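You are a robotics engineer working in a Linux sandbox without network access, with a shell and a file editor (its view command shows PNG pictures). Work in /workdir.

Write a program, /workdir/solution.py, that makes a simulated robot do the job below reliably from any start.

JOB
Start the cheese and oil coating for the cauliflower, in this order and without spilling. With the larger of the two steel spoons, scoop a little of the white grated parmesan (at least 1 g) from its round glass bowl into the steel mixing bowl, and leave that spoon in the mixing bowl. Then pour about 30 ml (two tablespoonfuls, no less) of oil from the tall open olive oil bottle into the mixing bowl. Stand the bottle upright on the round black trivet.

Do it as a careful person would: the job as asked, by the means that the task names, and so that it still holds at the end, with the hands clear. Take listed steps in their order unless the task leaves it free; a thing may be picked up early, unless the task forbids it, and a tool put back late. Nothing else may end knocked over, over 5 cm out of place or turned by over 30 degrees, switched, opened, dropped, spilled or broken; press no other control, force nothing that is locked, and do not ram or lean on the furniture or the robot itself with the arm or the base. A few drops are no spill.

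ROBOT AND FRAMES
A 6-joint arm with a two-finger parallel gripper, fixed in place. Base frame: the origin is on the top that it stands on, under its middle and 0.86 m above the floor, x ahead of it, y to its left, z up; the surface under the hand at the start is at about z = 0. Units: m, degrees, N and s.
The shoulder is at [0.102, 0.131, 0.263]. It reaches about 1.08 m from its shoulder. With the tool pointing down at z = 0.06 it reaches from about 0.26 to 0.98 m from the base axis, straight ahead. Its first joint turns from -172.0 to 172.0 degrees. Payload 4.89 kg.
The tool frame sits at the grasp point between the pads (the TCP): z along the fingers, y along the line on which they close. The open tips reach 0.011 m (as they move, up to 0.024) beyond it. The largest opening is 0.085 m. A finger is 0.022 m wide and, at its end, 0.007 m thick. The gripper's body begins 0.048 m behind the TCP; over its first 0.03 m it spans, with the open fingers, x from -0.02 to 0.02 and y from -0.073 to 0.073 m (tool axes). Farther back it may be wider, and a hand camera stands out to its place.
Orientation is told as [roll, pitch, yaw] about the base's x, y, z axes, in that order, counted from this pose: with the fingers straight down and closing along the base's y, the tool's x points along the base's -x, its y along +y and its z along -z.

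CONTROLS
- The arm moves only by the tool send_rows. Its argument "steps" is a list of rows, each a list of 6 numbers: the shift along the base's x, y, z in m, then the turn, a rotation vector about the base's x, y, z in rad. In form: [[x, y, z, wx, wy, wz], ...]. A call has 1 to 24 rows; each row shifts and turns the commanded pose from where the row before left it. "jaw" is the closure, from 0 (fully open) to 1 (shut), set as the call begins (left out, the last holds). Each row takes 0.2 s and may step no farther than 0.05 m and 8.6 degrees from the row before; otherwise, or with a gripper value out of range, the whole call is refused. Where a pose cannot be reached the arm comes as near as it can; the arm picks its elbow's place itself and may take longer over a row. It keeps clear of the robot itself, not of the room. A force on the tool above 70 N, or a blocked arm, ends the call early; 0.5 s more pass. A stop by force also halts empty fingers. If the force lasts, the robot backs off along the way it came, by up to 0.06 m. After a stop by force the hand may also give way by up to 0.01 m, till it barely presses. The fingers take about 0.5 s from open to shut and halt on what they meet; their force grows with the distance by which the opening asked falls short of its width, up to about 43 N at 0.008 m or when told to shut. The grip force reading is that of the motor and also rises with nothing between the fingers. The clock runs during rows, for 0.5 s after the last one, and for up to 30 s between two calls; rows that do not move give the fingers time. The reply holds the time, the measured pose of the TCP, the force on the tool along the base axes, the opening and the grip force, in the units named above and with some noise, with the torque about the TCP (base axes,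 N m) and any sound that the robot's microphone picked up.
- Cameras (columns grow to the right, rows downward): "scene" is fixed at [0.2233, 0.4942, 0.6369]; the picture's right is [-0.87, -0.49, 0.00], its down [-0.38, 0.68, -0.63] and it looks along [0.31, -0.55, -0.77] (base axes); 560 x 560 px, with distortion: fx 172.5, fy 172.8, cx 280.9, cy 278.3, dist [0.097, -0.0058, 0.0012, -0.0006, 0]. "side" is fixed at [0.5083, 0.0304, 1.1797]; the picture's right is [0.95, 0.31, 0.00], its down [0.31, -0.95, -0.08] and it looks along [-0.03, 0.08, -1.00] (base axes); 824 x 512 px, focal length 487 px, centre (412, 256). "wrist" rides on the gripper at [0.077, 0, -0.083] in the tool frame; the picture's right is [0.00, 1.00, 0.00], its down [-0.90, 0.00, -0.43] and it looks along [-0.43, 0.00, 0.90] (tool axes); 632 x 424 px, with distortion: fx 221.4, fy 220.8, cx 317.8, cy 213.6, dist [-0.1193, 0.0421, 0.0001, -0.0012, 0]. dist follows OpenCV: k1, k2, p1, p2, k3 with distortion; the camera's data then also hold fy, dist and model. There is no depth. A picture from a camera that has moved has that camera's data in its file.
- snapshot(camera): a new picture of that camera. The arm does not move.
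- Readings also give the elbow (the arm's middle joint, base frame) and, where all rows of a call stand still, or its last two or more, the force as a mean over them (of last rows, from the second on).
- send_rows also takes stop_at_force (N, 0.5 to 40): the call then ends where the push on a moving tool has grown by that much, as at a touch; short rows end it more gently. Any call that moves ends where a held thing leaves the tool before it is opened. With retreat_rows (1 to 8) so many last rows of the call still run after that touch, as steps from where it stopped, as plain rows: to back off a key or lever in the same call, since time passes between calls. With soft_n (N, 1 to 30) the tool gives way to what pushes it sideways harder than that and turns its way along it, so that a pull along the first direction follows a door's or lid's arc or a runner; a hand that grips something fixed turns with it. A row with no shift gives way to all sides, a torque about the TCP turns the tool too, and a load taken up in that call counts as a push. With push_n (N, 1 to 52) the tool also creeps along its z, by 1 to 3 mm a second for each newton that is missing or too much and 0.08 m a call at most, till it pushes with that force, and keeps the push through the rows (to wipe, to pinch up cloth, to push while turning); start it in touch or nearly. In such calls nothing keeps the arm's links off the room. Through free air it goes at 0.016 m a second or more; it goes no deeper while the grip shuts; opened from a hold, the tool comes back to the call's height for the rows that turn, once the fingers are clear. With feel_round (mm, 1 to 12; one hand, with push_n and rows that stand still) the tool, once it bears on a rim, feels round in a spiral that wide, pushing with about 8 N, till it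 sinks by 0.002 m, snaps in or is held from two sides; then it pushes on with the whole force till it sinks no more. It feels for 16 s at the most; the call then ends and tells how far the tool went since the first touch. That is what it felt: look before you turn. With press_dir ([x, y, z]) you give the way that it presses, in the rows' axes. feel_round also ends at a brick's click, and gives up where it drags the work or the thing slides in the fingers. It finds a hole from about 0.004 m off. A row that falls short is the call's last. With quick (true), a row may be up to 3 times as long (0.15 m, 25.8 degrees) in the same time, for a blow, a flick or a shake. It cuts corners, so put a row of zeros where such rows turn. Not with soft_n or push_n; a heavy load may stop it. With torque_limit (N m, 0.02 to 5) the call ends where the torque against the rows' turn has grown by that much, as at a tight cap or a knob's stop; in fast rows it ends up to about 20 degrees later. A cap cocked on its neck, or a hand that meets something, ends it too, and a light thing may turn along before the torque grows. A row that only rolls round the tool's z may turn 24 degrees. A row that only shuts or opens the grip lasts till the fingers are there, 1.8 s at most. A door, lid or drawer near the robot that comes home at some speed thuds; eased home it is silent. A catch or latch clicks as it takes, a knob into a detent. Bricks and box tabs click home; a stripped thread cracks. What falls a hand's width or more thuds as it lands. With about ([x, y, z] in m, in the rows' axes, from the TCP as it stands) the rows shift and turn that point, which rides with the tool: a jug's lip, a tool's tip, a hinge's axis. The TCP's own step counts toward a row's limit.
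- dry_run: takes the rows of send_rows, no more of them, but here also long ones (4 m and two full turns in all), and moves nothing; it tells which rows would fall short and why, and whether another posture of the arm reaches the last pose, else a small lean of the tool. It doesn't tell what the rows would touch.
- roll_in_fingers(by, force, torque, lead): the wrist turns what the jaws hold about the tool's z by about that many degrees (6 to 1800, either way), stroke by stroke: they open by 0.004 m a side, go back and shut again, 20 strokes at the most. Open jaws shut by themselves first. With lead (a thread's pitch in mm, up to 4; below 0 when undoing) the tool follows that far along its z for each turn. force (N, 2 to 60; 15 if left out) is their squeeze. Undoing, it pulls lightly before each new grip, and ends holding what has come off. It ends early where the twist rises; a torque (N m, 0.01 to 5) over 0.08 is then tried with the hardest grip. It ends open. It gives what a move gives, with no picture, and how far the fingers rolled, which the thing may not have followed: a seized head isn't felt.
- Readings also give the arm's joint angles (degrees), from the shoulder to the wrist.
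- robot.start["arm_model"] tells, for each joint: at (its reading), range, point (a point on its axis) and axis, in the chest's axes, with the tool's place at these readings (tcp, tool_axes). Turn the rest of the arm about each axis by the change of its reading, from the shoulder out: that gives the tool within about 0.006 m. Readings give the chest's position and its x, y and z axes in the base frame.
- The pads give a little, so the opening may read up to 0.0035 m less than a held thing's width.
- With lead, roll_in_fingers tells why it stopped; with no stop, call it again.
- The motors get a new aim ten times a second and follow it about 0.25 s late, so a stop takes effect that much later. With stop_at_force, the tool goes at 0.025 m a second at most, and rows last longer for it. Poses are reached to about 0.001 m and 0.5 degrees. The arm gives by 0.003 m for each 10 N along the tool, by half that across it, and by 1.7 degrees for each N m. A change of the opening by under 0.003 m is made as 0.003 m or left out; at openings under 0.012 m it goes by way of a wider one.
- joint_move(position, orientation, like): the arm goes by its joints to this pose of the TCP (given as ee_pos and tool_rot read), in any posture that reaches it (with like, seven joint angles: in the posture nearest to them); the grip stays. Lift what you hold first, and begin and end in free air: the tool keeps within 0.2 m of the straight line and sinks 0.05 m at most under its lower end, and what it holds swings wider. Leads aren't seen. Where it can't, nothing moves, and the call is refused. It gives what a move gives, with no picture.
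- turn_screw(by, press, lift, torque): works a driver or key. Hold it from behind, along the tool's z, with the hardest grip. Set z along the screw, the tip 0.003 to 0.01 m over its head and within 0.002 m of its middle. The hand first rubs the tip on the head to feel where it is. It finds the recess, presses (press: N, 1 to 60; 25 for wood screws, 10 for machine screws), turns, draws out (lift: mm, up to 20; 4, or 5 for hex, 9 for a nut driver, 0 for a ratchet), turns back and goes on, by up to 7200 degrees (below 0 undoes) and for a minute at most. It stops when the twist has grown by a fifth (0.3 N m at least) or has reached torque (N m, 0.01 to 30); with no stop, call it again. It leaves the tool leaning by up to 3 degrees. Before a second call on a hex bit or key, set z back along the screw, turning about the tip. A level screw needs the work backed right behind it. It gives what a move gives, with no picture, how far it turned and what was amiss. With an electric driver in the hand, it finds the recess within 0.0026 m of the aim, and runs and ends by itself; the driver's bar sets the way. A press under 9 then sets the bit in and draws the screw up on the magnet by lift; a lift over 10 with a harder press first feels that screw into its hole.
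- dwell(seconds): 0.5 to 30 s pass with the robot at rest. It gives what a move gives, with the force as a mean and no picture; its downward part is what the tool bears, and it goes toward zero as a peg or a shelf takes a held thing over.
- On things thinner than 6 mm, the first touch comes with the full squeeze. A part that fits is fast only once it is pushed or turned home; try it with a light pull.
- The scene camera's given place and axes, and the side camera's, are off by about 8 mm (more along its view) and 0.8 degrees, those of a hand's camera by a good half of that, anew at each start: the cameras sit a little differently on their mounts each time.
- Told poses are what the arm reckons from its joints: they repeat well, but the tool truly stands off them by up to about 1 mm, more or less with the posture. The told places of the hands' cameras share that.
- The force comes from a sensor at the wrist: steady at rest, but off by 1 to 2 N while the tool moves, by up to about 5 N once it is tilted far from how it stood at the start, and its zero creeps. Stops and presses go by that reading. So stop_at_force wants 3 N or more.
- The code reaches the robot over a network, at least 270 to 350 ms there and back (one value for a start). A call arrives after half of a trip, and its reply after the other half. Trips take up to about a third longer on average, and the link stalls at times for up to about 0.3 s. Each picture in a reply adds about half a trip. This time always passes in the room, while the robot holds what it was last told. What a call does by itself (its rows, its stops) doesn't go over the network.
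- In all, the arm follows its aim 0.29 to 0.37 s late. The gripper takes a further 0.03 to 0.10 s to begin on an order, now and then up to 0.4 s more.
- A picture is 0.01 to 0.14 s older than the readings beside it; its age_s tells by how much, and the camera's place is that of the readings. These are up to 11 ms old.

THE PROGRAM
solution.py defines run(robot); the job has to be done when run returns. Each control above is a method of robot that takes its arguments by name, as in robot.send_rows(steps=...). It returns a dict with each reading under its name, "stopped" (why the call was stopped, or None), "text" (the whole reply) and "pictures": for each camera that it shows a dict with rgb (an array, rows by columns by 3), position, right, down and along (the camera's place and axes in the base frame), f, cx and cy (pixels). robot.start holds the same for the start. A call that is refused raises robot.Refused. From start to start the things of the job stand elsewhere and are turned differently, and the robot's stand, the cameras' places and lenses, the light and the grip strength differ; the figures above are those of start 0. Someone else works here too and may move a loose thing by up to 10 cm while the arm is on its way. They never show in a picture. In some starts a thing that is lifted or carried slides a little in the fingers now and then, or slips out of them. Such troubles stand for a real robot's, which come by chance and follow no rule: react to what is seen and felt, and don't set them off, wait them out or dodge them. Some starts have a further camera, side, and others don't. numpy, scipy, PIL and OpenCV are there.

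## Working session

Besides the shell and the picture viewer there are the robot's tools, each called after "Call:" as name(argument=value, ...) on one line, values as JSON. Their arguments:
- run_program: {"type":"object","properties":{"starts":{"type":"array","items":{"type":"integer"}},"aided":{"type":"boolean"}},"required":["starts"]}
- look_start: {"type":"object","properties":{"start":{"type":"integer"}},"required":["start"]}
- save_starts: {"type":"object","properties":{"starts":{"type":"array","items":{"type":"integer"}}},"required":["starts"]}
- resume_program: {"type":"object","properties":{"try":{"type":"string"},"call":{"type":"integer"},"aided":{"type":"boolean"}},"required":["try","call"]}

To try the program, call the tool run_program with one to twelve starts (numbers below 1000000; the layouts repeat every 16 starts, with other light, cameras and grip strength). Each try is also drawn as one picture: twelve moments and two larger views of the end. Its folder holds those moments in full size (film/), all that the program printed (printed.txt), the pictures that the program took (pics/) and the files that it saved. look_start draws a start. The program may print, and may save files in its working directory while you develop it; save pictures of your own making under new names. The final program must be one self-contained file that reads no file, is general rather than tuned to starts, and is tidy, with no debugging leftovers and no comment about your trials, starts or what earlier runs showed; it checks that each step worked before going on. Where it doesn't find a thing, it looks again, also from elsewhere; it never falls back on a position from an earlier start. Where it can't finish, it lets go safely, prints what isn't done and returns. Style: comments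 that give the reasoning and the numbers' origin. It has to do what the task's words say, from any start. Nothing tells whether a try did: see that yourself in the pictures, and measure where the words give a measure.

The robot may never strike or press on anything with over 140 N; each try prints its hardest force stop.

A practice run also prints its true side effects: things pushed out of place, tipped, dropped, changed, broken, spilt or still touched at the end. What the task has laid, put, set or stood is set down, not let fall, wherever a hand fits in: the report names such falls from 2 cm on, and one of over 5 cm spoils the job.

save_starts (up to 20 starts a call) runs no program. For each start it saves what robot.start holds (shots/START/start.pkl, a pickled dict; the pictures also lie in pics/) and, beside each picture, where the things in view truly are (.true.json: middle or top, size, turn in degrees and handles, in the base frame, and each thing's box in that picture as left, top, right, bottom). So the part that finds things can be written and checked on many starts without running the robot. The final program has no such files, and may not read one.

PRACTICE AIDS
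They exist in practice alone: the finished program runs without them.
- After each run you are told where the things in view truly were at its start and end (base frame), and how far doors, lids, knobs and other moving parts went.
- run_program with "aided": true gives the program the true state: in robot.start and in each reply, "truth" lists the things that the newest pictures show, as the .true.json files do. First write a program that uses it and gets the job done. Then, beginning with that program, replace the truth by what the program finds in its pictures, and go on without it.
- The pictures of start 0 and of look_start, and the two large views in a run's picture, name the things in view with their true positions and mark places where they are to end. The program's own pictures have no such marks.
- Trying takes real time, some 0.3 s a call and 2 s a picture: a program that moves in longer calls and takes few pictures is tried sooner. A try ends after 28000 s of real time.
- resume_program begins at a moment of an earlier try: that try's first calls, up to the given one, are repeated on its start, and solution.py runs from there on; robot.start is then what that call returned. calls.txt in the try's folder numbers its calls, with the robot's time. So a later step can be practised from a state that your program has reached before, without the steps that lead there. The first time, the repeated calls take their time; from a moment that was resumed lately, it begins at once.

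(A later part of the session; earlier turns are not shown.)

View /workdir/runs/037_start410/film.png

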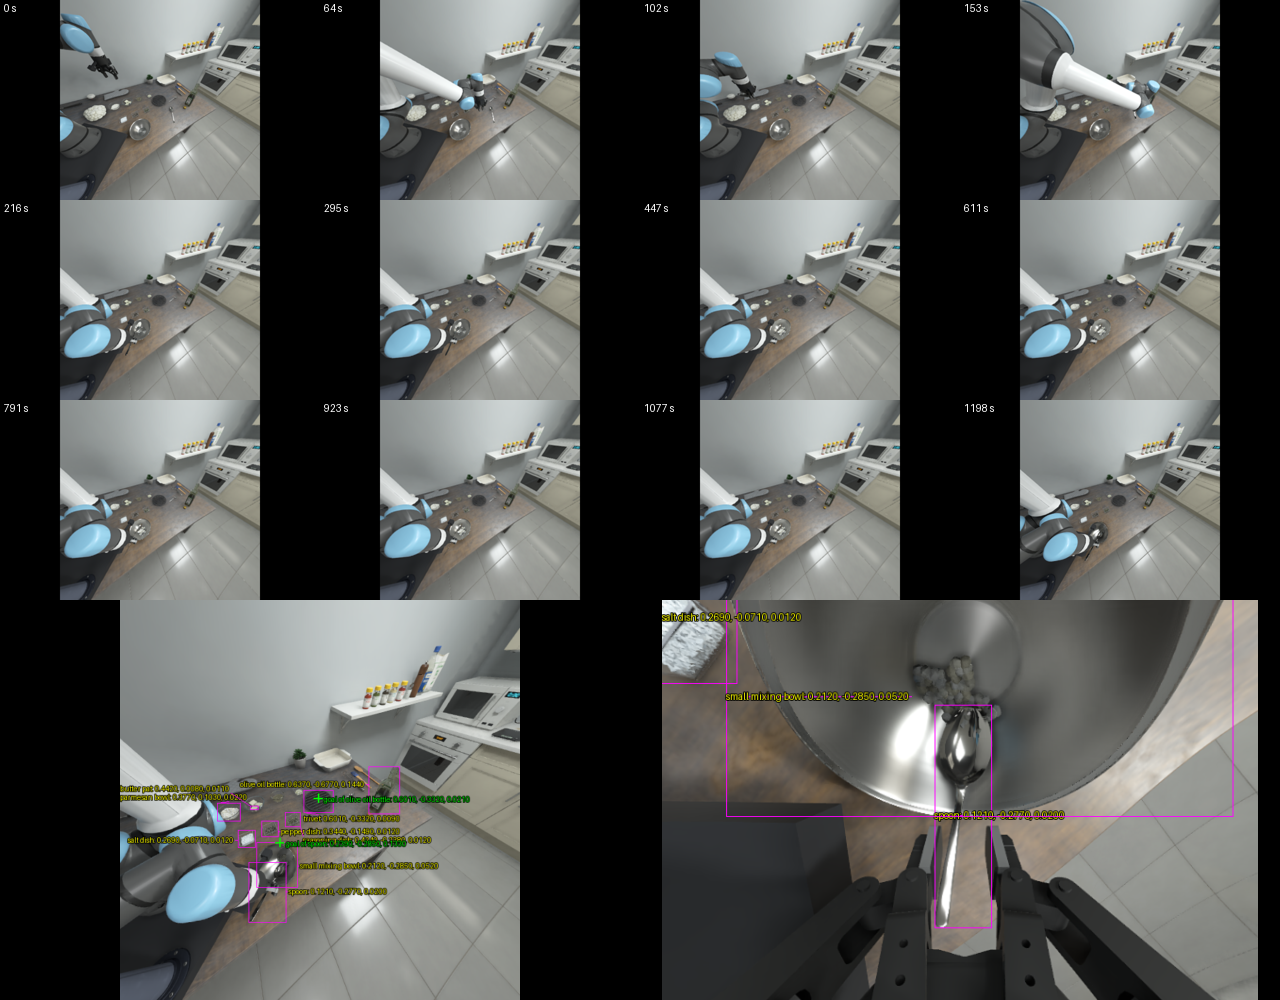

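```bash
cd /workdir/runs/037_start410; ls; ls pics | wc -l; grep -v dry_run calls.txt | head -150 | cut -c1-220
```

```text
calls.txt
film
film.png
pics
printed.txt
solution.py
56
1 0.2 s snapshot
2 2.4 s send_rows
3 2.8 s snapshot
5 7.4 s send_rows
6 7.7 s snapshot
8 10.9 s send_rows
9 11.2 s snapshot
11 14.5 s send_rows
12 14.8 s snapshot
14 18.0 s send_rows
15 18.4 s snapshot
17 21.6 s send_rows
18 21.9 s snapshot
20 25.1 s send_rows
21 25.4 s snapshot
22 49.5 s send_rows
24 53.6 s send_rows
25 53.9 s snapshot
27 63.0 s send_rows
28 63.4 s snapshot
30 67.0 s send_rows
31 67.4 s snapshot
34 72.2 s send_rows
35 72.5 s snapshot
36 77.8 s send_rows
37 79.5 s send_rows
38 82.1 s send_rows
39 82.5 s snapshot
42 89.8 s send_rows
43 90.1 s snapshot
46 96.0 s send_rows
47 96.4 s snapshot
48 99.0 s send_rows
49 102.0 s send_rows
52 108.2 s send_rows
53 110.8 s send_rows
54 118.9 s send_rows
55 120.9 s send_rows
56 122.3 s send_rows
57 125.6 s send_rows
59 128.0 s send_rows
60 128.3 s snapshot
62 134.3 s send_rows
63 134.7 s snapshot
65 138.1 s send_rows
66 138.5 s snapshot
69 143.2 s send_rows
70 143.6 s snapshot
71 149.1 s send_rows
72 150.7 s send_rows
73 153.4 s send_rows
74 153.7 s snapshot
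77 160.6 s send_rows
78 161.0 s snapshot
81 165.0 s send_rows
82 165.4 s snapshot
83 169.2 s send_rows
84 173.5 s send_rows
85 177.7 s send_rows
86 178.0 s snapshot
89 185.1 s send_rows
90 185.5 s snapshot
93 190.0 s send_rows
94 190.3 s snapshot
95 193.0 s send_rows
96 195.1 s send_rows
97 196.3 s send_rows
266 260.2 s send_rows
267 261.4 s send_rows
436 326.1 s send_rows
437 327.3 s send_rows
606 392.1 s send_rows
607 393.3 s send_rows
776 457.6 s send_rows
777 458.9 s send_rows
946 523.3 s send_rows
947 524.5 s send_rows
1116 589.8 s send_rows
1117 591.0 s send_rows
1286 656.0 s send_rows
1287 657.2 s send_rows
1456 721.1 s send_rows
1457 722.3 s send_rows
1626 787.0 s send_rows
1627 788.2 s send_rows
1796 852.7 s send_rows
1797 854.0 s send_rows
1966 918.4 s send_rows
1967 919.7 s send_rows
2136 984.8 s send_rows
2137 986.1 s send_rows
2306 1050.5 s send_rows
2307 1051.8 s send_rows
2476 1116.1 s send_rows
2477 1118.1 s send_rows
2478 1119.3 s send_rows
2647 1187.4 s send_rows
2648 1192.8 s send_rows
2649 1194.6 s send_rows
2650 1196.2 s send_rows
2651 1198.2 s send_rows
```

```bash
cd /workdir/runs/037_start410; ls pics | grep png | tr '\n' ' '; ls film; cat printed.txt | head -5; cd /workdir; grep -n "^def \|^class \|    def " solution.py | tr '\n' ' ' | cut -c1-6000
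```

```text
000_scene.png 000_side.png 000_wrist.png 001_wrist.png 003_wrist.png 007_wrist.png 010_wrist.png 014_wrist.png 017_wrist.png 021_wrist.png 024_wrist.png 029_wrist.png 033_wrist.png 037_wrist.png 042_wrist.png 047_wrist.png 053_wrist.png 058_wrist.png 075_wrist.png 079_wrist.png 082_wrist.png 087_wrist.png 092_wrist.png 096_wrist.png 101_wrist.png 106_wrist.png 111_wrist.png 115_wrist.png 00_0s.png
01_64s.png
02_102s.png
03_153s.png
04_216s.png
05_295s.png
06_447s.png
07_611s.png
08_791s.png
09_923s.png
10_1077s.png
11_1198s.png
Trying again: the spoon sits badly in the fingers
Trying again: the arm fell short
Trying again: no pose of the arm has room for the next move
Trying again: no pose of the arm has room for the next move
Trying again: no pose of the arm has room for the next move
18:class Trouble(Exception): 22:class Mishap(Trouble): 26:class NoRoom(Mishap): 36:def sin(degrees): 40:def cos(degrees): 44:def wrap(degrees, period=360.0): 48:def heading(azimuth): 52:def azimuth_of(vector): 56:def flat(point): 60:def tilt_of(T): 64:def turn(axis, degrees): 68:def pose(position, axes): 74:def shifted(T, by): 78:def apply(T, points): 82:def step_between(A, B): 87:def apart(A, B): 93:def blend(A, B, share): 98:def line(A, B, count=6): 102:def fingers_down(azimuth, lean=0.0): 107:def fingers_level(azimuth, dip=0.0): 129:def joints_for(T, posture): 156:def links(q): 175:def swing(A, B, posture): 184:def hand_balls(opening): 191:def clearance(balls, posts, floor=CLUTTER): 200:def carried(T, balls): 204:class Arm: 207:    def __init__(self, robot): 212:    def note(self, reply): 221:    def rows(self, poses): 224:    def reaches(self, path): 236:    def send(self, poses, **options): 246:    def follow(self, path, speed=0.2, spin=38.0, **options): 265:    def go(self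, path, speed=0.2, spin=38.0, **options): 271:    def retrace(self, path): 276:    def grip(self, opening): 280:    def change_posture(self, T, posture): 289:    def rest(self, seconds): 295:def blur(image, sigma): 299:def box(xs, ys, zs): 303:def hand_parts(opening): 314:class View: 317:    def __init__(self, picture, mount, tool, blocking, softness=0.7): 332:    def camera(self): 335:    def pixels(self, points): 347:    def free_of(self, parts): 357:def read(image, pixels): 364:def level_grid(centre, half, step): 370:def table_ties(views, centre): 405:def calibrate(views, mount): 418:        def misses(error): 436:def strokes(points, length): 444:def ring(radius, height): 482:def on_spoon(along): 487:def spoon_at(centre, azimuth, ahead, height, pitch): 493:def bottle_section(height, normal): 500:def bottle_hollow(height, across): 507:def bottle_outline(view, poses): 541:def edge_match(view, outline): 552:def outline_score(views, outline, enough=0.6): 564:def moves(rows, pivot=(0, 0, 0)): 572:def all_moves(x=0, y=0, z=0, azimuth=0, pitch=0, roll=0, pivot=(0, 0, 0)): 577:def placed(poses, outline): 581:def fit(score, start, slack, pivot=(0, 0, 0), rounds=9): 597:def fit_best(score, poses, slack, pivot=(0, 0, 0), rounds=9): 602:def ranked(hits): 607:def best_of(hits): 611:def from_above(views, grid, measure): 623:def edge_direction(view, pixels): 630:def whiteness(view, pixels): 635:def stands_out(view, pixels, step): 642:def gather(image, points, step, weights=1.0): 651:def band(inner, outer): 657:def outline_map(edges, outline, step): 664:def peaks(grid, scores, count=1, spacing=0.0): 673:def search_grid(centre, half, height, margin): 678:def standing(point, azimuth=0.0): 685:def fit_rim(views, name, near, enough=0.6): 690:def find_bowl(views, centre, half): 696:def find_trivet(views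, centre, half): 706:def find_parmesan(views, centre, half): 715:def find_cauliflower(views, centre, half): 723:def spoon_score(views, poses): 729:def lying_spoons(views, centre, half): 752:def fit_spoon(views, start, slack, pivot=(0, 0, 0), rounds=9): 756:def leaning_spoon(views, name, bowl): 758:    def score(poses): 768:def spoon_in_space(views, guess, first_view, handled): 788:def held_spoon(view, taken, last, pads): 793:    def score(poses): 803:def heap_on(view, spoon): 820:def dark_column(view, feet): 834:def bottle_score(views, poses): 838:def fit_bottle(views, start, slack): 842:def find_bottle(views, centre, half): 858:def held_bottle(view, taken): 863:    def score(poses): 875:def contour_prints(view, poses): 885:def track_bottle(view, last, pads, prints): 891:    def score(poses): 909:def oil_surface(view, bottle, last=None): 919:    def rise(side, heights, pixel): 935:class Oil: 944:    def __init__(self): 950:    def volume(self, up, surface): 954:    def tilt_for(self, volume): 961:    def head_for(self, portion, seconds): 965:    def book(self, volume): 971:    def mend(self, measured, expected, seconds): 994:def spoon_posts(spoon): 998:class Worker: 1001:    def __init__(self, robot): 1012:    def place(self, name): 1015:    def held(self): 1018:    def done(self, step): 1021:    def blocking(self): 1024:    def look(self): 1029:    def view_of_load(self, **options): 1033:    def posts(self, without): 1043:    def swept(self, path): 1051:    def room(self, path, without=(), floor=CLUTTER): 1058:    def route(self, goal, onward=()): 1076:    def travel(self, goal): 1082:    def choose(self, options, path_of, cost=lambda option: 0, **rules): 1097:    def survey(self): 1122:    def mind_cauliflower(self): 1131:    def look_at(self, centre, radius, attitudes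, near, tried=(), heights=(0.2, 0.26, 0.32), aside=0.0): 1155:    def locate(self, name, near, attitudes=None): 1174:    def still_there(self, name): 1181:    def take(self, name, grip, least, most): 1190:    def let_go(self, opening): 1194:    def still_holds(self): 1227:def grams_in(heap): 1232:def enough_cheese(worker): 1237:def spoon_path(worker, bowl, keys, azimuth, veer, steepest): 1246:def spoon_grip(along, pitch=0.0, azimuth=0.0): 1251:def over_spoon(spoon): 1256:def search_spoon(worker, around): 1291:def gauge_spoon(worker): 1302:def check_hold(worker): 1309:def grasp_spoon(worker, along, pitches): 1321:    def descent(option): 1343:def pick_spoon(worker): 1356:def lay_spoon(worker): 1371:    def swinging(option): 1397:def bring_over(worker, bowl, keys, veers, pitches, cost): 1402:    def plan(): 1421:def scoop(worker): 1423:    def in_furrow(azimuth, veer, _): 1443:def tip_out(worker, scooped): 1445:    def in_the_way(azimuth, _, steepest): 1464:def leave_in_bowl(worker, way): 1476:def spoon_over(worker): 1485:def add_cheese(worker): 1522:def search_bottle(worker): 1543:def measure_bottle(worker): 1552:def check_bottle(worker): 1557:def bottle_grip(short=0.0, dip=10): 1562:def approach(worker, option): 1572:def plan_grip(worker): 1583:def take_bottle(worker): 1605:def holding_bottle(worker, foot, azimuth, roll=0.0): 1610:def tilting(worker, way, tilts): 1621
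```

```bash
cd /workdir/dev; cat p1_arm.py
```

```text
"""Spoon parmesan into the mixing bowl, pour 30 ml of oil after it, and stand the bottle on the trivet.

Everything is found with the hand's camera, by matching the things' outlines, and found again
right before it is worked on. The same camera gauges the heap on the spoon and the oil in the bottle.
Poses are 4 x 4 matrices in the base frame; lengths are in m and angles in degrees unless noted.
"""
from contextlib import suppress
from copy import copy
from itertools import combinations, islice, product

import cv2
import numpy as np
from scipy.ndimage import gaussian_filter1d, maximum_filter1d
from scipy.optimize import least_squares
from scipy.spatial.transform import Rotation


class Trouble(Exception):
    """A step did not work out; the message says what was seen or felt."""


class Mishap(Trouble):
    """A thing slipped or is not where it was: worth another look and another attempt."""


class NoRoom(Mishap):
    """A move was not begun, because the arm has no clear way for it."""


# ---------------------------------------------------------------- geometry

X, Y, UP = np.eye(3)
TOOL_AT_ZERO = np.diag([-1.0, 1.0, -1.0])     # the tool's axes where tool_rot reads 0, 0, 0


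def sin(degrees):
    return np.sin(np.radians(degrees))


def cos(degrees):
    return np.cos(np.radians(degrees))


def wrap(degrees, period=360.0):
    return (degrees + period / 2) % period - period / 2


def heading(azimuth):
    return np.stack([cos(azimuth), sin(azimuth), np.zeros(np.shape(azimuth))], -1)


def azimuth_of(vector):
    return np.degrees(np.arctan2(vector[1], vector[0]))


def flat(point):
    return np.array([point[0], point[1], 0.0])


def tilt_of(T):
    return np.degrees(np.arccos(np.clip(T[2, 2], -1, 1)))


def turn(axis, degrees):
    return Rotation.from_rotvec(np.radians(degrees) * np.asarray(axis, float)).as_matrix()


def pose(position, axes):
    T = np.eye(4)
    T[:3, :3], T[:3, 3] = axes, position
    return T


def shifted(T, by):
    return pose(T[:3, 3] + by, T[:3, :3])


def apply(T, points):
    return points @ T[:3, :3].T + T[:3, 3]


def step_between(A, B):
    """Shift (m) and rotation vector (rad) that lead from pose A to pose B, in base axes."""
    return B[:3, 3] - A[:3, 3], Rotation.from_matrix(B[:3, :3] @ A[:3, :3].T).as_rotvec()


def apart(A, B):
    """Distance (m) and angle (degrees) between two poses."""
    shift, spin = step_between(A, B)
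    return np.linalg.norm(shift), np.degrees(np.linalg.norm(spin))


def blend(A, B, share):
    shift, spin = step_between(A, B)
    return pose(A[:3, 3] + share * shift, Rotation.from_rotvec(share * spin).as_matrix() @ A[:3, :3])


def line(A, B, count=6):
    return [blend(A, B, share) for share in np.linspace(0, 1, count)]


def fingers_down(azimuth, lean=0.0):
    """Tool axes with the fingers leaning toward the azimuth and the camera on the far side from it."""
    return turn(UP, azimuth) @ turn(Y, -lean) @ TOOL_AT_ZERO


def fingers_level(azimuth, dip=0.0):
    """Tool axes with the fingers along the azimuth and dipped, closing sideways, the camera on top."""
    return turn(UP, azimuth) @ turn(Y, dip) @ np.column_stack([UP, -Y, X])


# ---------------------------------------------------------------- the arm

# Link lengths and joint ranges as arm_model gives them (its third joint is a dummy).
SHOULDER = np.array([0.06, 0.0, 0.263])
UPPER_ARM, FOREARM, WRIST_SIDE, WRIST_DROP, HAND = 0.425, 0.392, 0.134, 0.100, 0.242
JOINT_RANGE = np.array([[-170, 170], [-95, 112], [2, 164], [-66, 273], [-170, 170], [-175, 175]])
# The wrist has two postures. With level fingers the usual one hangs the forearm's end 0.1 m
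# under the tool, in the table; the flipped one carries it 0.1 m above.
USUAL, FLIPPED = 1, -1
CAMERA = np.array([0.077, 0.0, -0.083])       # tool frame, from the robot's description
CAMERA_LEAN = 25.5                            # degrees from the tool's z toward the fingers
FULL_OPENING = 0.085
EMPTY = 0.0012                                # half the spoon's thickness, the thinnest that can be held
TIP_REACH = 0.024                             # nearly shut finger tips beyond the TCP
CLUTTER = 0.05                                # dishes and utensils on the table are lower than this


def joints_for(T, posture):
    """The six joint angles for a tool pose, or None where it is out of reach or near a limit."""
    z = T[:3, 2]
    wrist = T[:3, 3] - HAND * z - SHOULDER
    radius = np.hypot(wrist[0], wrist[1])
    if radius < WRIST_SIDE + 0.05:
        return None
    base = azimuth_of(wrist) - np.degrees(np.arcsin(WRIST_SIDE / radius))
    ahead, left = heading(base), heading(base + 90)
    bend = posture * np.degrees(np.arccos(np.clip(z @ left, -1, 1)))
    if not 20 < abs(bend) < 160:              # a stretched wrist is singular
        return None
    swing = np.degrees(np.arctan2(-posture * z[2], posture * z @ ahead))
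    drop = sin(swing) * ahead + cos(swing) * UP
    end = wrist - WRIST_SIDE * left - WRIST_DROP * drop
    stretch = (end @ end - UPPER_ARM ** 2 - FOREARM ** 2) / (2 * UPPER_ARM * FOREARM)
    if abs(stretch) > cos(12):                # so is a stretched elbow
        return None
    elbow = np.degrees(np.arccos(stretch))
    lift = np.degrees(np.arctan2(end @ ahead, end[2])
                      - np.arctan2(FOREARM * sin(elbow), UPPER_ARM + FOREARM * cos(elbow)))
    middle = JOINT_RANGE[3].mean()
    q = np.array([wrap(base), lift, elbow, middle + wrap(lift + elbow + 90 - swing - middle), bend,
                  np.degrees(np.arctan2(T[:3, 0] @ np.cross(drop, z), -T[:3, 0] @ drop))])
    return q if np.all(q > JOINT_RANGE[:, 0] + 4) and np.all(q < JOINT_RANGE[:, 1] - 4) else None


def links(q):
    """The tool's pose for six joint angles, and balls (x, y, z, radius) that wrap forearm and wrist."""
    ahead, left = heading(q[0]), heading(q[0] + 90)
    elbow = SHOULDER + UPPER_ARM * (sin(q[1]) * ahead + cos(q[1]) * UP)
    end = elbow + FOREARM * (sin(q[1] + q[2]) * ahead + cos(q[1] + q[2]) * UP)
    swing = q[1] + q[2] - q[3] + 90
    drop = sin(swing) * ahead + cos(swing) * UP
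    z = sin(q[4]) * (cos(swing) * ahead - sin(swing) * UP) + cos(q[4]) * left
    x = -cos(q[5]) * drop + sin(q[5]) * np.cross(drop, z)
    knee = end + WRIST_SIDE * left
    wrist = knee + WRIST_DROP * drop
    # The housings are 0.08 m thick and their caps stand 0.06 m beyond the axes' crossings.
    centres = [end + share * (elbow - end) for share in (0.15, 0.3, 0.5)]
    centres += [end - 0.025 * left, end + 0.06 * left, knee - 0.025 * drop, knee + 0.04 * drop]
    centres += [wrist + along * z for along in (-0.025, 0.03, 0.08, 0.125)]
    return (pose(wrist + HAND * z, np.column_stack([x, np.cross(z, x), z])),
            np.column_stack([centres, np.full(len(centres), 0.05)]))


def swing(A, B, posture):
    """The tool's path when all joints turn evenly; it cannot wind up a joint or cross the base."""
    start, goal = joints_for(A, posture), joints_for(B, posture)
    if start is None or goal is None:
        return [A, B]
    count = 2 + int(np.abs(goal - start).max() / 5)
    return [A] + [links(q)[0] for q in np.linspace(start, goal, count)[1:-1]] + [B]


def hand_balls(opening):
    """Balls in the tool frame that wrap palm, knuckles, pads and camera."""
    wide = 0.030 + 0.3 * opening              # the knuckles reach 0.073 m when fully open
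    fingers = [[0, side * y, z, radius] for side in (-1, 1) for y, z, radius in ((wide, -0.04, 0.022), (opening / 2, 0.005, 0.02))]
    return np.array(fingers + [[0, 0, -0.082, 0.042], [*CAMERA, 0.026], [0.045, 0, -0.105, 0.025]])


def clearance(balls, posts, floor=CLUTTER):
    """Least gap between balls and the floor height or upright cylinders (x, y, radius, height)."""
    gap = np.min(balls[:, 2] - balls[:, 3]) - floor
    for x, y, radius, height in posts:
        aside = np.maximum(np.hypot(balls[:, 0] - x, balls[:, 1] - y) - radius, 0)
        gap = min(gap, np.min(np.hypot(aside, np.maximum(balls[:, 2] - height, 0)) - balls[:, 3]))
    return gap


def carried(T, balls):
    return np.column_stack([apply(T, balls[:, :3]), balls[:, 3]])


class Arm:
    """Keeps the commanded pose and turns paths of tool poses into calls of send_rows."""

    def __init__(self, robot):
        self.robot, self.holding = robot, 0.0             # the opening round a thing that is not to get lost
        self.note(robot.start)
        self.aim = self.tool.copy()

    def note(self, reply):
        self.reply = reply
        axes = Rotation.from_euler('xyz', reply['tool_rot'], degrees=True).as_matrix() @ TOOL_AT_ZERO
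        self.tool = pose(reply['ee_pos'], axes)
        self.joints = np.delete(reply['joint angles'], 2)
        self.posture = USUAL if self.joints[4] > 0 else FLIPPED
        self.gap, self.borne = reply['finger_gap'], -reply.get('mean force', reply['force'])[2]
        return reply

    def rows(self, poses):
        return [np.concatenate(step_between(A, B)).tolist() for A, B in zip([self.aim] + poses, poses)]

    def reaches(self, path):
        """Whether the path keeps clear of the robot's own mast and shoulder.

        A dry run takes 24 rows, so they go to the poses that best outline the ways of TCP, camera and wrist.
        """
        ways = np.array([apply(T, np.array([0 * UP, CAMERA, -HAND * UP])).ravel() for T in path])
        picks = [0, len(path) - 1]
        for _ in range(22):
            outline = np.column_stack([np.interp(range(len(path)), picks, column) for column in ways[picks].T])
            picks = sorted({*picks, np.argmax(np.linalg.norm(ways - outline, axis=1))})
        return 'would fall short' not in self.robot.dry_run(steps=self.rows([path[i] for i in picks]))

    def send(self, poses, **options):
        """One call with a row for each pose. Tells whether it ran through and the tool arrived."""
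        stopped = self.note(self.robot.send_rows(steps=self.rows(poses), **options))['stopped']
        distance, angle = apart(self.tool, poses[-1])
        arrived = not stopped and distance < 0.008 and angle < 3
        self.aim = (poses[-1] if arrived else self.tool).copy()
        if self.holding and (self.gap < self.holding / 2 or 'left the tool' in (stopped or '')):
            raise Mishap('the held thing has slipped')
        return arrived

    def follow(self, path, speed=0.2, spin=38.0, **options):
        """Pass through the poses at up to speed (m/s) and spin (degrees/s).

        The arm rests between calls, so each call eases in and out by itself.
        """
        path = [self.aim] + list(path)
        spans = np.array([apart(A, B) for A, B in zip(path, path[1:])]) / [speed, spin]
        clock = np.concatenate([[0], np.cumsum(spans.max(1) + 1e-6)])
        calls = int(np.ceil(clock[-1] / 4.2))             # 24 rows of 0.2 s, less the easing
        for call in range(calls):
            count = int(np.ceil(clock[-1] / calls / 0.2)) + 2
            pace = np.minimum(np.minimum(np.arange(count), np.arange(count)[::-1]) + 1, 3)
            times = (call + np.cumsum(pace) / pace.sum()) * clock[-1] / calls
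            places = np.interp(times, clock, np.arange(len(path)))
            starts = np.minimum(places.astype(int), len(path) - 2)
            if not self.send([blend(path[i], path[i + 1], at - i) for i, at in zip(starts, places)], **options):
                return False
        return True

    def go(self, path, speed=0.2, spin=38.0, **options):
        """Follow a path to its end. Falling short of it does no harm, but running into something ends the job."""
        if not self.follow(path, speed, spin, **options):
            stopped = self.reply['stopped']
            raise Trouble(f'the arm was stopped ({stopped})') if stopped else Mishap('the arm fell short')

    def retrace(self, path):
        """Go back to a path's start from as far as the tool has come along it."""
        reached = np.argmin([np.dot(apart(self.aim, T), [1, 0.002]) for T in path])
        self.go(path[max(reached - 1, 0)::-1], speed=0.1)

    def grip(self, opening):
        """Set the fingers; an opening of 0 squeezes with all their force."""
        self.send([self.aim] * 2, jaw=float(np.clip(1 - opening / FULL_OPENING, 0, 1)))

    def change_posture(self, T, posture):
        angles = np.degrees(Rotation.from_matrix(T[:3, :3] @ TOOL_AT_ZERO.T).as_euler('xyz'))
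        self.note(self.robot.joint_move(position=T[:3, 3].tolist(), orientation=angles.tolist(),
                                        like=np.insert(joints_for(T, posture), 2, 0).tolist()))
        arrived = apart(self.tool, T)[0] < 0.008 and self.posture == posture
        self.aim = (T if arrived else self.tool).copy()
        if not arrived:
            raise Trouble('the wrist did not turn over')

    def rest(self, seconds):
        self.send([self.aim] * round(seconds / 0.2))
```

```bash
cd /workdir/dev; wc p3_job.py; sed -n 1,420p p3_job.py
```

```text
  895  5663 45715 p3_job.py


# ---------------------------------------------------------------- moving and looking among the things

SEARCH = 0.13                                 # a thing may have been moved by 0.1 m since it was last seen
WORKSPACE = np.array([0.62, 0.0, 0.0]), 0.85  # middle and half side of a square over what the arm reaches
SIZES = {'mixing bowl': (BOWL_RADIUS, BOWL_HEIGHT), 'parmesan': (GLASS_RADIUS, GLASS_HEIGHT),
         'trivet': (TRIVET_RADIUS, TRIVET_HEIGHT), 'cauliflower': (CAULIFLOWER_RADIUS, CAULIFLOWER_HEIGHT),
         'bottle': (0.04, BOTTLE_HEIGHT), 'spoon': (SPOON_TIP[0], SPOON_TIP[2])}
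ROBOT_FOOT = [(0.02, 0.0, 0.19, 0.11), (0.06, 0.0, 0.075, 0.33)]    # its plate and its column
ROOMY = 0.08                                  # a gap beyond this is worth no detour
# The wall and tall things stand 0.3 m or more behind the things of the job, and 0.65 m or more from
# the base. So the arm stays within a fence: 0.22 m round those things, and 0.6 m round the base.
FENCE_SIDES, FENCE_MARGIN, FENCE_RADIUS = heading(np.arange(0, 360, 15)), 0.22, 0.6
DOWNWARD = [fingers_down(azimuth, lean) for azimuth in range(0, 360, 20) for lean in (-15, 0, 15)]
ATTEMPTS = 8
inverse = np.linalg.inv


def spoon_posts(spoon):
    return [(x, y, radius, z + radius) for x, y, z, radius in carried(spoon, WRAPS['spoon'])]


class Worker:
    """The arm with its camera, what it holds, where each thing was last seen, and what is left to do."""

    def __init__(self, robot):
        self.robot, self.arm = robot, Arm(robot)
        self.mount, self.places, self.overview = np.eye(4), {}, []
        self.fence = np.full(len(FENCE_SIDES), np.inf)
        self.load, self.homes = None, {}                  # the held thing, and where each thing was first taken
        self.grip = self.first_grip = np.eye(4)           # the tool's pose in its frame, now and when it was taken
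        self.unladen = 0.0                                # the force sensor's reading before it was lifted
        self.cheese, self.furrows = 0.0, []               # g in the mixing bowl, and the strokes' directions
        self.todo = ['cheese into the bowl', 'spoon left in the bowl', 'oil into the bowl', 'bottle on the trivet']
        self.look()

    def place(self, name):
        return flat(self.places[name][:3, 3])

    def held(self):
        return self.arm.tool @ inverse(self.grip)

    def done(self, step):
        self.todo = [other for other in self.todo if other != step]

    def blocking(self):
        return hand_parts(self.arm.gap) + [apply(inverse(self.grip), part) for part in HIDES.get(self.load, [])]

    def look(self):
        self.picture = self.robot.snapshot(camera='wrist')['pictures']['wrist']
        self.view = View(self.picture, self.mount, self.arm.tool, self.blocking())
        return self.view

    def view_of_load(self, **options):
        """The last picture again, without the mask over the held thing."""
        return View(self.picture, self.mount, self.view.tool, hand_parts(self.arm.gap), **options)

    def posts(self, without):
        """Upright cylinders round the robot's foot, the spoon and all that stands taller than the clutter."""
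        posts = list(ROBOT_FOOT)
        for name in set(self.places) - {self.load, *without}:
            if name == 'spoon':
                posts += spoon_posts(self.places[name])
            elif SIZES[name][1] > CLUTTER:
                posts.append((*self.place(name)[:2], *SIZES[name]))
        return posts

    def swept(self, path):
        """Balls that wrap arm, hand and load along a path; None if the joints cannot follow it."""
        balls = [hand_balls(self.arm.gap)] + ([carried(inverse(self.grip), WRAPS[self.load])] if self.load else [])
        angles = [joints_for(T, self.arm.posture) for T in path]
        if any(q is None for q in angles) or np.abs(np.diff(angles, axis=0)).max(initial=0) > 90:
            return None
        return np.vstack([np.vstack([links(q)[1], carried(T, np.vstack(balls))]) for T, q in zip(path, angles)])

    def room(self, path, without=(), floor=CLUTTER):
        """The least gap that is kept along a path; -1 if it is out of reach."""
        balls = self.swept(path)
        if balls is None:
            return -1.0
        return min(clearance(balls, self.posts(without), floor), np.min(self.fence - balls[:, :3] @ FENCE_SIDES.T - balls[:, 3:]))

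    def route(self, goal, onward=()):
        """The lowest way to the goal that is as roomy as its ends, else the roomiest; None if all are tight.

        Evenly turning joints need not keep a load level, so ways that tip it by 10 degrees more are out.
        The arm must also be able to go on from there through the onward poses.
        """
        start, routes = self.arm.aim, []
        wanted = min(self.room([start]), self.room([goal]), ROOMY) - 0.005
        for height, inward in ((0, 0), (0.2, 0), (0.28, 0), (0.36, 0), (0.44, 0), (0.3, 0.12), (0.44, 0.12)):
            if height == 0 or inward or height > min(start[2, 3], goal[2, 3]):
                up, over = (shifted(T, max(height - T[2, 3], 0) * UP - inward * flat(T[:3, 3])) for T in (start, goal))
                path = line(start, up)[1:] + swing(up, over, self.arm.posture)[1:] + line(over, goal)[1:]
                tilts = [tilt_of(T @ inverse(self.grip)) for T in path]
                gap = -1 if self.load and max(tilts) > max(tilts[0], tilts[-1]) + 10 else self.room(path)
                if gap > max(min(wanted, 0), -1):
                    routes.append((path, min(gap, max(wanted, 0))))
        return next((path for path, _ in ranked(routes)[:3] if self.arm.reaches([*path, *onward])), None)

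    def travel(self, goal):
        path = self.route(goal)
        if path is None:
            raise NoRoom('there is no clear way for the arm')
        self.arm.go(path, speed=0.15 if self.load else 0.22)

    def choose(self, options, path_of, cost=lambda option: 0, **rules):
        """The option whose path has most room, less its cost; 100 degrees of joint travel cost 0.01 m."""
        merits = []
        for option in options:
            path = path_of(option)
            gap = self.room(path, **rules)
            if gap > -0.01:                   # balls and cylinders are at least that much too big
                travel = np.abs(joints_for(path[0], self.arm.posture) - self.arm.joints).max()
                merits.append((option, min(gap, 0.035) - 1e-4 * travel - cost(option)))
        for option, _ in ranked(merits):
            path = path_of(option)
            if self.route(path[0], path):
                return option
        raise NoRoom('no pose of the arm has room for the next move')

    def survey(self):
        """Sweep the camera over the table from well above the bottle, and find the big things roughly.

        The hand stays within the fence's radius. Its height and lean alternate, for the calibration.
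        """
        self.arm.go([shifted(self.arm.aim, (0.45 - self.arm.aim[2, 3]) * UP)])
        for azimuths in (np.linspace(70, -70, 6), np.linspace(-84, 84, 7)):
            self.overview = [self.look()]
            for count, azimuth in enumerate(azimuths):
                radius, height, lean = (0.5, 0.43, 12) if count % 2 else (0.45, 0.48, 0)
                self.travel(pose(radius * heading(azimuth) + height * UP, fingers_down(azimuth, lean)))
                self.overview.append(self.look())
            calibrate(self.overview, self.mount)
            for name in [name for name in FINDERS if name not in self.places]:
                found, score = FINDERS[name][0](self.overview, *WORKSPACE)
                if score > FINDERS[name][1]:
                    self.places[name] = found
            if len(self.places) == len(FINDERS):
                break
        else:
            raise Trouble('not found: ' + ', '.join(set(FINDERS) - set(self.places)))
        extents = np.array([self.place(name) for name in FINDERS]) @ FENCE_SIDES.T
        self.fence = np.maximum(extents.max(0) + FENCE_MARGIN, FENCE_RADIUS)
        self.mind_cauliflower()

    def mind_cauliflower(self):
        """It is the one tall thing that lies near enough to the parmesan for the hand to meet it.

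        The survey's pictures fill in what the last one cuts off.
        """
        found, score = find_cauliflower([*self.overview, self.view], self.place('parmesan'), 0.3)
        if score > 0.5:
            self.places['cauliflower'] = found

    def look_at(self, centre, radius, attitudes, near, tried=(), heights=(0.2, 0.26, 0.32), aside=0.0):
        """Take a picture from a new pose in which a round patch shows past hand and load.

        Of such poses, views from right above (or aside from there by a given step) count, and
        nearness to the pose that the work will start from.
        """
        patch = centre + np.vstack([size * heading(np.arange(0, 360, 24)) for size in (radius / 2, radius, radius + 0.04)])
        ticks = np.linspace(-0.3, 0.3, 11)
        eyes = box(ticks, ticks, heights)
        stands = np.array([pose(centre + aside + eye - axes @ CAMERA, axes) for axes in attitudes for eye in eyes])
        in_tool = np.einsum('nji,nmj->nmi', stands[:, :3, :3], patch - stands[:, None, :3, 3])
        free = self.view.free_of([apply(self.view.tool, part) for part in self.blocking()])
        shown = read(free, self.view.pixels(apply(self.view.tool, in_tool))).mean(1)
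        sharpness = np.tile(eyes[:, 2] / (eyes * eyes).sum(1), len(attitudes))      # 5 at best
        aligned = np.einsum('nij,ij->n', stands[:, :3, :3], near[:3, :3])           # 3 when alike, -1 when opposed
        merit = shown + 0.04 * sharpness + 0.03 * aligned - 0.5 * np.linalg.norm(stands[:, :3, 3] - near[:3, 3], axis=1)
        usable = (T for T in stands[np.argsort(-merit)[:len(stands) // 3]]
                  if all(np.linalg.norm(apply(T, CAMERA) - view.told[:3, 3]) > 0.1 for view in tried) and self.room([T]) > 0.025)
        for T in islice(usable, 40):          # ruling out a way takes about a second
            with suppress(NoRoom):
                self.travel(T)
                return self.look()
        raise NoRoom('there is no place to look from')

    def locate(self, name, near, attitudes=None):
        """Find a thing again close up, right before it is worked on. One that has moved gets a second look.

        Unless attitudes are given, the hand only turns about the upright, which keeps its load level.
        """
        (finder, least), (radius, height), tried = FINDERS[name], SIZES[name], []
        attitudes = attitudes or [turn(UP, by) @ near[:3, :3] for by in range(-60, 61, 15)]
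        for _ in range(5):
            view = self.look_at(self.place(name) + height * UP, radius + 0.03 * len(tried), attitudes, near, tried)
            found, score = finder([view], self.place(name), SEARCH + 0.04 * len(tried))
            if score < least:
                tried.append(view)
                continue
            moved = np.linalg.norm(flat(found[:3, 3]) - self.place(name))
            self.places[name] = found
            if moved < 0.03:
                return
        raise Trouble(f'the {name} was not found')

    def still_there(self, name):
        """Whether the last picture shows the thing's rim, or an arc of it, where it was. It refines the place."""
        found, score = fit_rim([self.view], name, self.place(name), enough=0.15)
        if score > RIM_SHOWS:
            self.places[name] = found
        return score > RIM_SHOWS

    def take(self, name, grip, least, most):
        """Shut the fingers and check by their opening that the thing is between them."""
        self.arm.grip(0)
        if not least < self.arm.gap < most:
            raise Mishap(f'the fingers shut to {1000 * self.arm.gap:.0f} mm, which is not the {name}')
        self.load, self.grip, self.first_grip, self.arm.holding = name, grip, grip, self.arm.gap
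        self.unladen = self.arm.borne
        self.homes.setdefault(name, self.held())

    def let_go(self, opening):
        self.places[self.load], self.load, self.arm.holding = self.held(), None, 0.0
        self.arm.grip(opening)

    def still_holds(self):
        """After a mishap: give the fingers time to shut again, then tell by their opening."""
        self.arm.holding = 0.0
        self.arm.rest(1.0)
        if self.load and self.arm.gap < EMPTY:
            self.places[self.load], self.load = standing(self.held()[:3, 3], azimuth_of(self.held()[:3, 0])), None
        self.arm.holding = self.arm.gap if self.load else 0.0
        return bool(self.load)


# ---------------------------------------------------------------- the cheese

# The spoon balances about 0.01 m ahead of its middle. The pads take the handle just behind the
# middle, where it is 8 mm wide and arches 10 mm over the table, their tips 1.5 mm over the table.
# The other two holds only serve to fetch it from where a dish is in the fingers' way.
HOLDS, SPOON_OPENING = (-0.012, -0.04, 0.012), 0.024
END_HOLD = -0.07                              # for turning it over: from here the handle's end can swing past the palm
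LIFT = BOWL_HEIGHT + 0.01                     # the hand comes from and returns to that far over its grip
SPOON_GRIP = pose(HOLDS[0] * X + 0.0023 * UP - TIP_REACH * fingers_down(180, -4)[:, 2], fingers_down(180, -4))
FINGER_TIPS = box((-0.011, 0.011), np.array([-1, 1]) * (SPOON_OPENING / 2 + 0.007), (TIP_REACH,))
# The tip's paths: m ahead of the bowl's middle, m over the table, and the spoon's pitch in degrees.
# Scooping enters steeply to clear the rim, sweeps just over the glass floor and levels up the far wall.
DIVE = [(0.02, 0.1, 0), (0.0, 0.08, 30), (-0.015, 0.06, 55), (-0.015, 0.035, 55)]
SCOOP = [DIVE[-1], (-0.012, 0.01, 55), (-0.002, 0.005, 45), (0.012, 0.005, 37), (0.024, 0.0075, 32), (0.032, 0.014, 27),
         (0.037, 0.024, 22), (0.041, 0.037, 13), (0.04, 0.056, 0), (0.03, 0.07, -8), DIVE[0]]
# Grated cheese clings to a steep spoon, so it is tipped to 80 degrees if there is room, with the tip under the rim.
# Drawing the tip back keeps the camera, which then hangs low, off the far rim.
DUMP = [(0.025, 0.125, 0), (0.02, 0.1, 0), (0.015, 0.07, 25), (-0.012, 0.06, 60), (-0.033, 0.064, 80)]
# It is let go with its tip on the floor and its handle as near the rim as the fingers allow.
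LEAVE = [(0.0, 0.03, 55), (0.008, 0.009, 50)]
WORTH_CARRYING = 0.4                          # g: highlights on the bare spoon can read as 0.3


def grams_in(heap):
    """A heap gets higher as it widens. One that covers half the spoon, 900 mm², is about 2.8 g."""
    return 2.8 * (heap / 900e-6) ** 1.5


def enough_cheese(worker):
    """1 g is asked for, and the truth may be as little as 0.6 of the estimate. With no stroke left, a smaller margin does."""
    return worker.cheese >= (1.8 if len(worker.furrows) < ATTEMPTS else 1.4)


def spoon_path(worker, bowl, keys, azimuth, veer, steepest):
    """The tool's poses for the spoon along the azimuth, while its tip runs across the bowl veered from that."""
    keys = np.array(keys)
    marks = np.arange(3 * len(keys) - 2) / 3
    rows = np.column_stack([np.interp(marks, np.arange(len(keys)), column) for column in keys.T])
    return [spoon_at(worker.place(bowl) + ahead * heading(azimuth + veer), azimuth, 0, height, pitch) @ worker.grip
            for ahead, height, pitch in rows if pitch <= steepest]


def spoon_grip(along, pitch=0.0, azimuth=0.0):
    """The tool's pose on the spoon with the pads at that place, leaning toward the tip by the pitch."""
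    return all_moves(azimuth=azimuth, pitch=pitch, pivot=on_spoon(along))[0] @ shifted(SPOON_GRIP, (along - HOLDS[0]) * X)


def over_spoon(spoon):
    """The tool's pose 0.1 m over its grip on a spoon that lies level at that pose's place."""
    return shifted(standing(spoon[:3, 3], azimuth_of(spoon[:3, 0])) @ SPOON_GRIP, 0.1 * UP)


def search_spoon(worker, around):
    """Find the large spoon round a place or further out. Returns the bowl that it leans in, or None.

    It is too thin to be told from other utensils in the survey's far views alone. All views together
    make up for what the fingers hide, but only the newest one is sure to show where it is now.
    """
    tried, surveyed = [], [] if 'spoon' in worker.places else worker.overview
    for spot in 2 * [around, around, *(around + 0.25 * heading(np.arange(0, 360, 60)))]:
        worker.places.pop('spoon', None)
        try:
            view = worker.look_at(spot, 0.18, DOWNWARD, pose(spot + 0.25 * UP, worker.arm.aim[:3, :3]), tried, (0.32, 0.38))
            tried.append(view)
            hits = lying_spoons([view], spot, 0.25)[:2] + lying_spoons(surveyed + tried, spot, 0.25)[:1]
            guesses = [(None, *hit) for hit in hits if hit[1] > 0.4]
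            for bowl in LEANING:
                if np.linalg.norm(worker.place(bowl) - spot) < 0.2:
                    guess, score = leaning_spoon([view], bowl, worker.place(bowl))
                    if score > 0.7 * LEANS:
                        guesses.append((bowl, guess, 2 * score))
            for bowl, guess, _ in ranked(guesses):
                views = []
                for side in (1, -1):          # from 20 or 30 degrees to both sides, which gives its height and roll
                    aside = side * (0.12 if len(tried) % 2 else 0.075) * flat(guess[:3, 1])
                    views.append(worker.look_at(guess[:3, 3], SPOON_TIP[0], DOWNWARD, shifted(over_spoon(guess), aside),
                                                views, aside=aside))
                spoon, score = (leaning_spoon(views, bowl, worker.place(bowl)) if bowl
                                else spoon_in_space(views, guess, view, 'spoon' in worker.homes))
                if score > (LEANS if bowl else LIES):
                    worker.places['spoon'] = spoon
                    return bowl
        except NoRoom:
            continue
    raise Trouble('the large spoon was not found')


def gauge_spoon(worker):
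    """Measure in the last picture how the spoon sits in the pads, and return the grams on it."""
    view = worker.view_of_load(softness=1.2)  # so near, its edge is broad and mottled
    spoon, score = held_spoon(view, view.tool @ inverse(worker.first_grip), view.tool @ inverse(worker.grip),
                              on_spoon(worker.first_grip[0, 3]))
    if score < HELD:
        raise Mishap('the spoon is not seen in the fingers')
    worker.grip = inverse(spoon) @ view.tool
    return grams_in(heap_on(view, spoon))


def check_hold(worker):
    """To scoop, the tip must be known to a few millimetres and the fingers must clear the glass."""
    distance, angle = apart(worker.grip, SPOON_GRIP)
    if distance > 0.018 or angle > 14:
        raise Mishap('the spoon sits badly in the fingers')


def grasp_spoon(worker, along, pitches):
    """Go down to the handle at that place and take it. Tells whether the fingers got there.

    A spoon that lies face down is reckoned with as if it lay face up in the same place.
    """
    arm, spoon, pads = worker.arm, worker.places['spoon'], on_spoon(along)
    righted = inverse(FACE_DOWN) if spoon[2, 2] < 0 else np.eye(4)
    # The pads only straighten a handle that is rolled a few degrees against them, so they roll with it;
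    # but not all the way, which keeps the lower finger tip down by the handle.
    roll = Rotation.from_matrix((spoon @ righted)[:3, :3]).as_euler('ZYX', degrees=True)[2]
    askew = righted @ all_moves(roll=-0.15 * roll, pivot=pads)[0]

    def descent(option):
        """A twist, which the closing fingers undo, bridges the gap in the last joint's range; a pitch adds reach."""
        grasp = all_moves(azimuth=option[0], pivot=apply(spoon, pads))[0] @ spoon @ askew @ spoon_grip(along, option[1])
        grasp = shifted(grasp, max(0.0015 - apply(grasp, FINGER_TIPS)[:, 2].min(), 0) * UP)
        return line(shifted(grasp, LIFT * UP), grasp)

    option = worker.choose(list(product(range(-18, 19, 6), pitches)), descent, lambda option: np.abs(option).sum() / 100,
                           without=['spoon', 'mixing bowl'], floor=-1)
    worker.travel(descent(option)[0])
    if (spoon @ righted)[2, 3] < 0.01:        # in a bowl, too little of it shows for this check
        spoon, score = fit_spoon([worker.look()], spoon, [0.001, 0.001, 0, 0.7, 0, 0])
        if score < 0.8 * LIES:
            raise Mishap('the spoon is no longer where it lay')
    path, grip = descent(option), spoon_grip(along, option[1])
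    arm.follow(path, speed=0.025, stop_at_force=5)
    if arm.tool[2, 3] > path[-1][2, 3] + 0.004:
        arm.go(path[:1], speed=0.08)
        return False
    worker.take('spoon', shifted(grip, (arm.tool - spoon @ askew @ grip)[2, 3] * UP), 0.004, 0.014)
    return True


def pick_spoon(worker):
    face_down = worker.places['spoon'][2, 2] < 0
    holds = [(END_HOLD, (-25,))] if face_down else []
    holds += [(along, (0, 9, -9, 22, -22)) for along in HOLDS]
    if not any(grasp_spoon(worker, *hold) for hold in holds):
        raise Mishap('the fingers do not get down to the spoon')
    worker.arm.go([shifted(worker.arm.aim, LIFT * UP)], speed=0.08)
    if face_down:
        raise Mishap('the spoon is face down')
    worker.look()
    gauge_spoon(worker)


def lay_spoon(worker):
    """Lay the spoon where it first lay, or end for end there; twisted or nearer only as far as the arm needs.

    It may hang straight down, so it travels that far over the bowls; then the pads swing down round its tip.
    One that is held by its end is face down. The hand first pitches it 10 degrees past the upright,
    and comes upright itself during the swing, so that the table turns the spoon over between the pads.
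    While it stands steeper than 50 degrees, its tip would wedge if pushed, so it is dragged 1 mm a degree,
    within the spoon's own place. The wrist is low then, so room counts for more, also from the mixing bowl.
    """
    arm, first = worker.arm, worker.homes['spoon']
    over = apply(worker.first_grip, TIP_REACH * UP)[0] < (END_HOLD + HOLDS[1]) / 2
    along = END_HOLD if over else HOLDS[0]
    reach = SPOON_TIP[0] - along
    height = BOWL_HEIGHT + reach + TIP_REACH + 0.02

    def swinging(option):
        end, twist, nearer = option
        home = standing(first[:3, 3] - nearer * heading(azimuth_of(first[:3, 3])), azimuth_of(first[:3, 0]) + end + twist)
        path = []
        for angle in range(80 if over else 90, -1, -10):
            ahead = reach * (1 - cos(angle)) + over * 0.001 * (max(angle, 50) - 75)
            path.append(home @ shifted(spoon_grip(along, over * min(1.25 * angle, 75), over * 180),
                                       ahead * X + (reach * sin(angle) + 0.002) * UP))
        return [shifted(path[0], (height - path[0][2, 3]) * UP), shifted(path[0], 0.01 * UP), *path]

    for inward in np.arange(0, 0.2, 0.02):    # at the edge of its reach the arm can only rise by drawing in
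        raised = shifted(arm.aim, max(height - arm.aim[2, 3], 0) * UP - inward * flat(arm.aim[:3, 3]))
        if joints_for(raised, arm.posture) is not None:
            break
    arm.follow([raised], speed=0.08)
    costs, without = ([0, 0.001, 0.6], []) if over else ([0.0003, 0.01, 4], ['mixing bowl'])
    path = swinging(worker.choose(list(product((0, 180), range(-18, 19, 6), (0, 0.03, 0.06, 0.1))), swinging,
                                  lambda option: np.abs(option) @ costs, without=without, floor=-1))
    worker.travel(path[0])
    arm.go(path[:2], speed=0.08)
    arm.holding = 0.0
    arm.follow(path[1:], stop_at_force=10)
    worker.grip = spoon_grip(along, 0, over * 180)
    worker.let_go(SPOON_OPENING)
```

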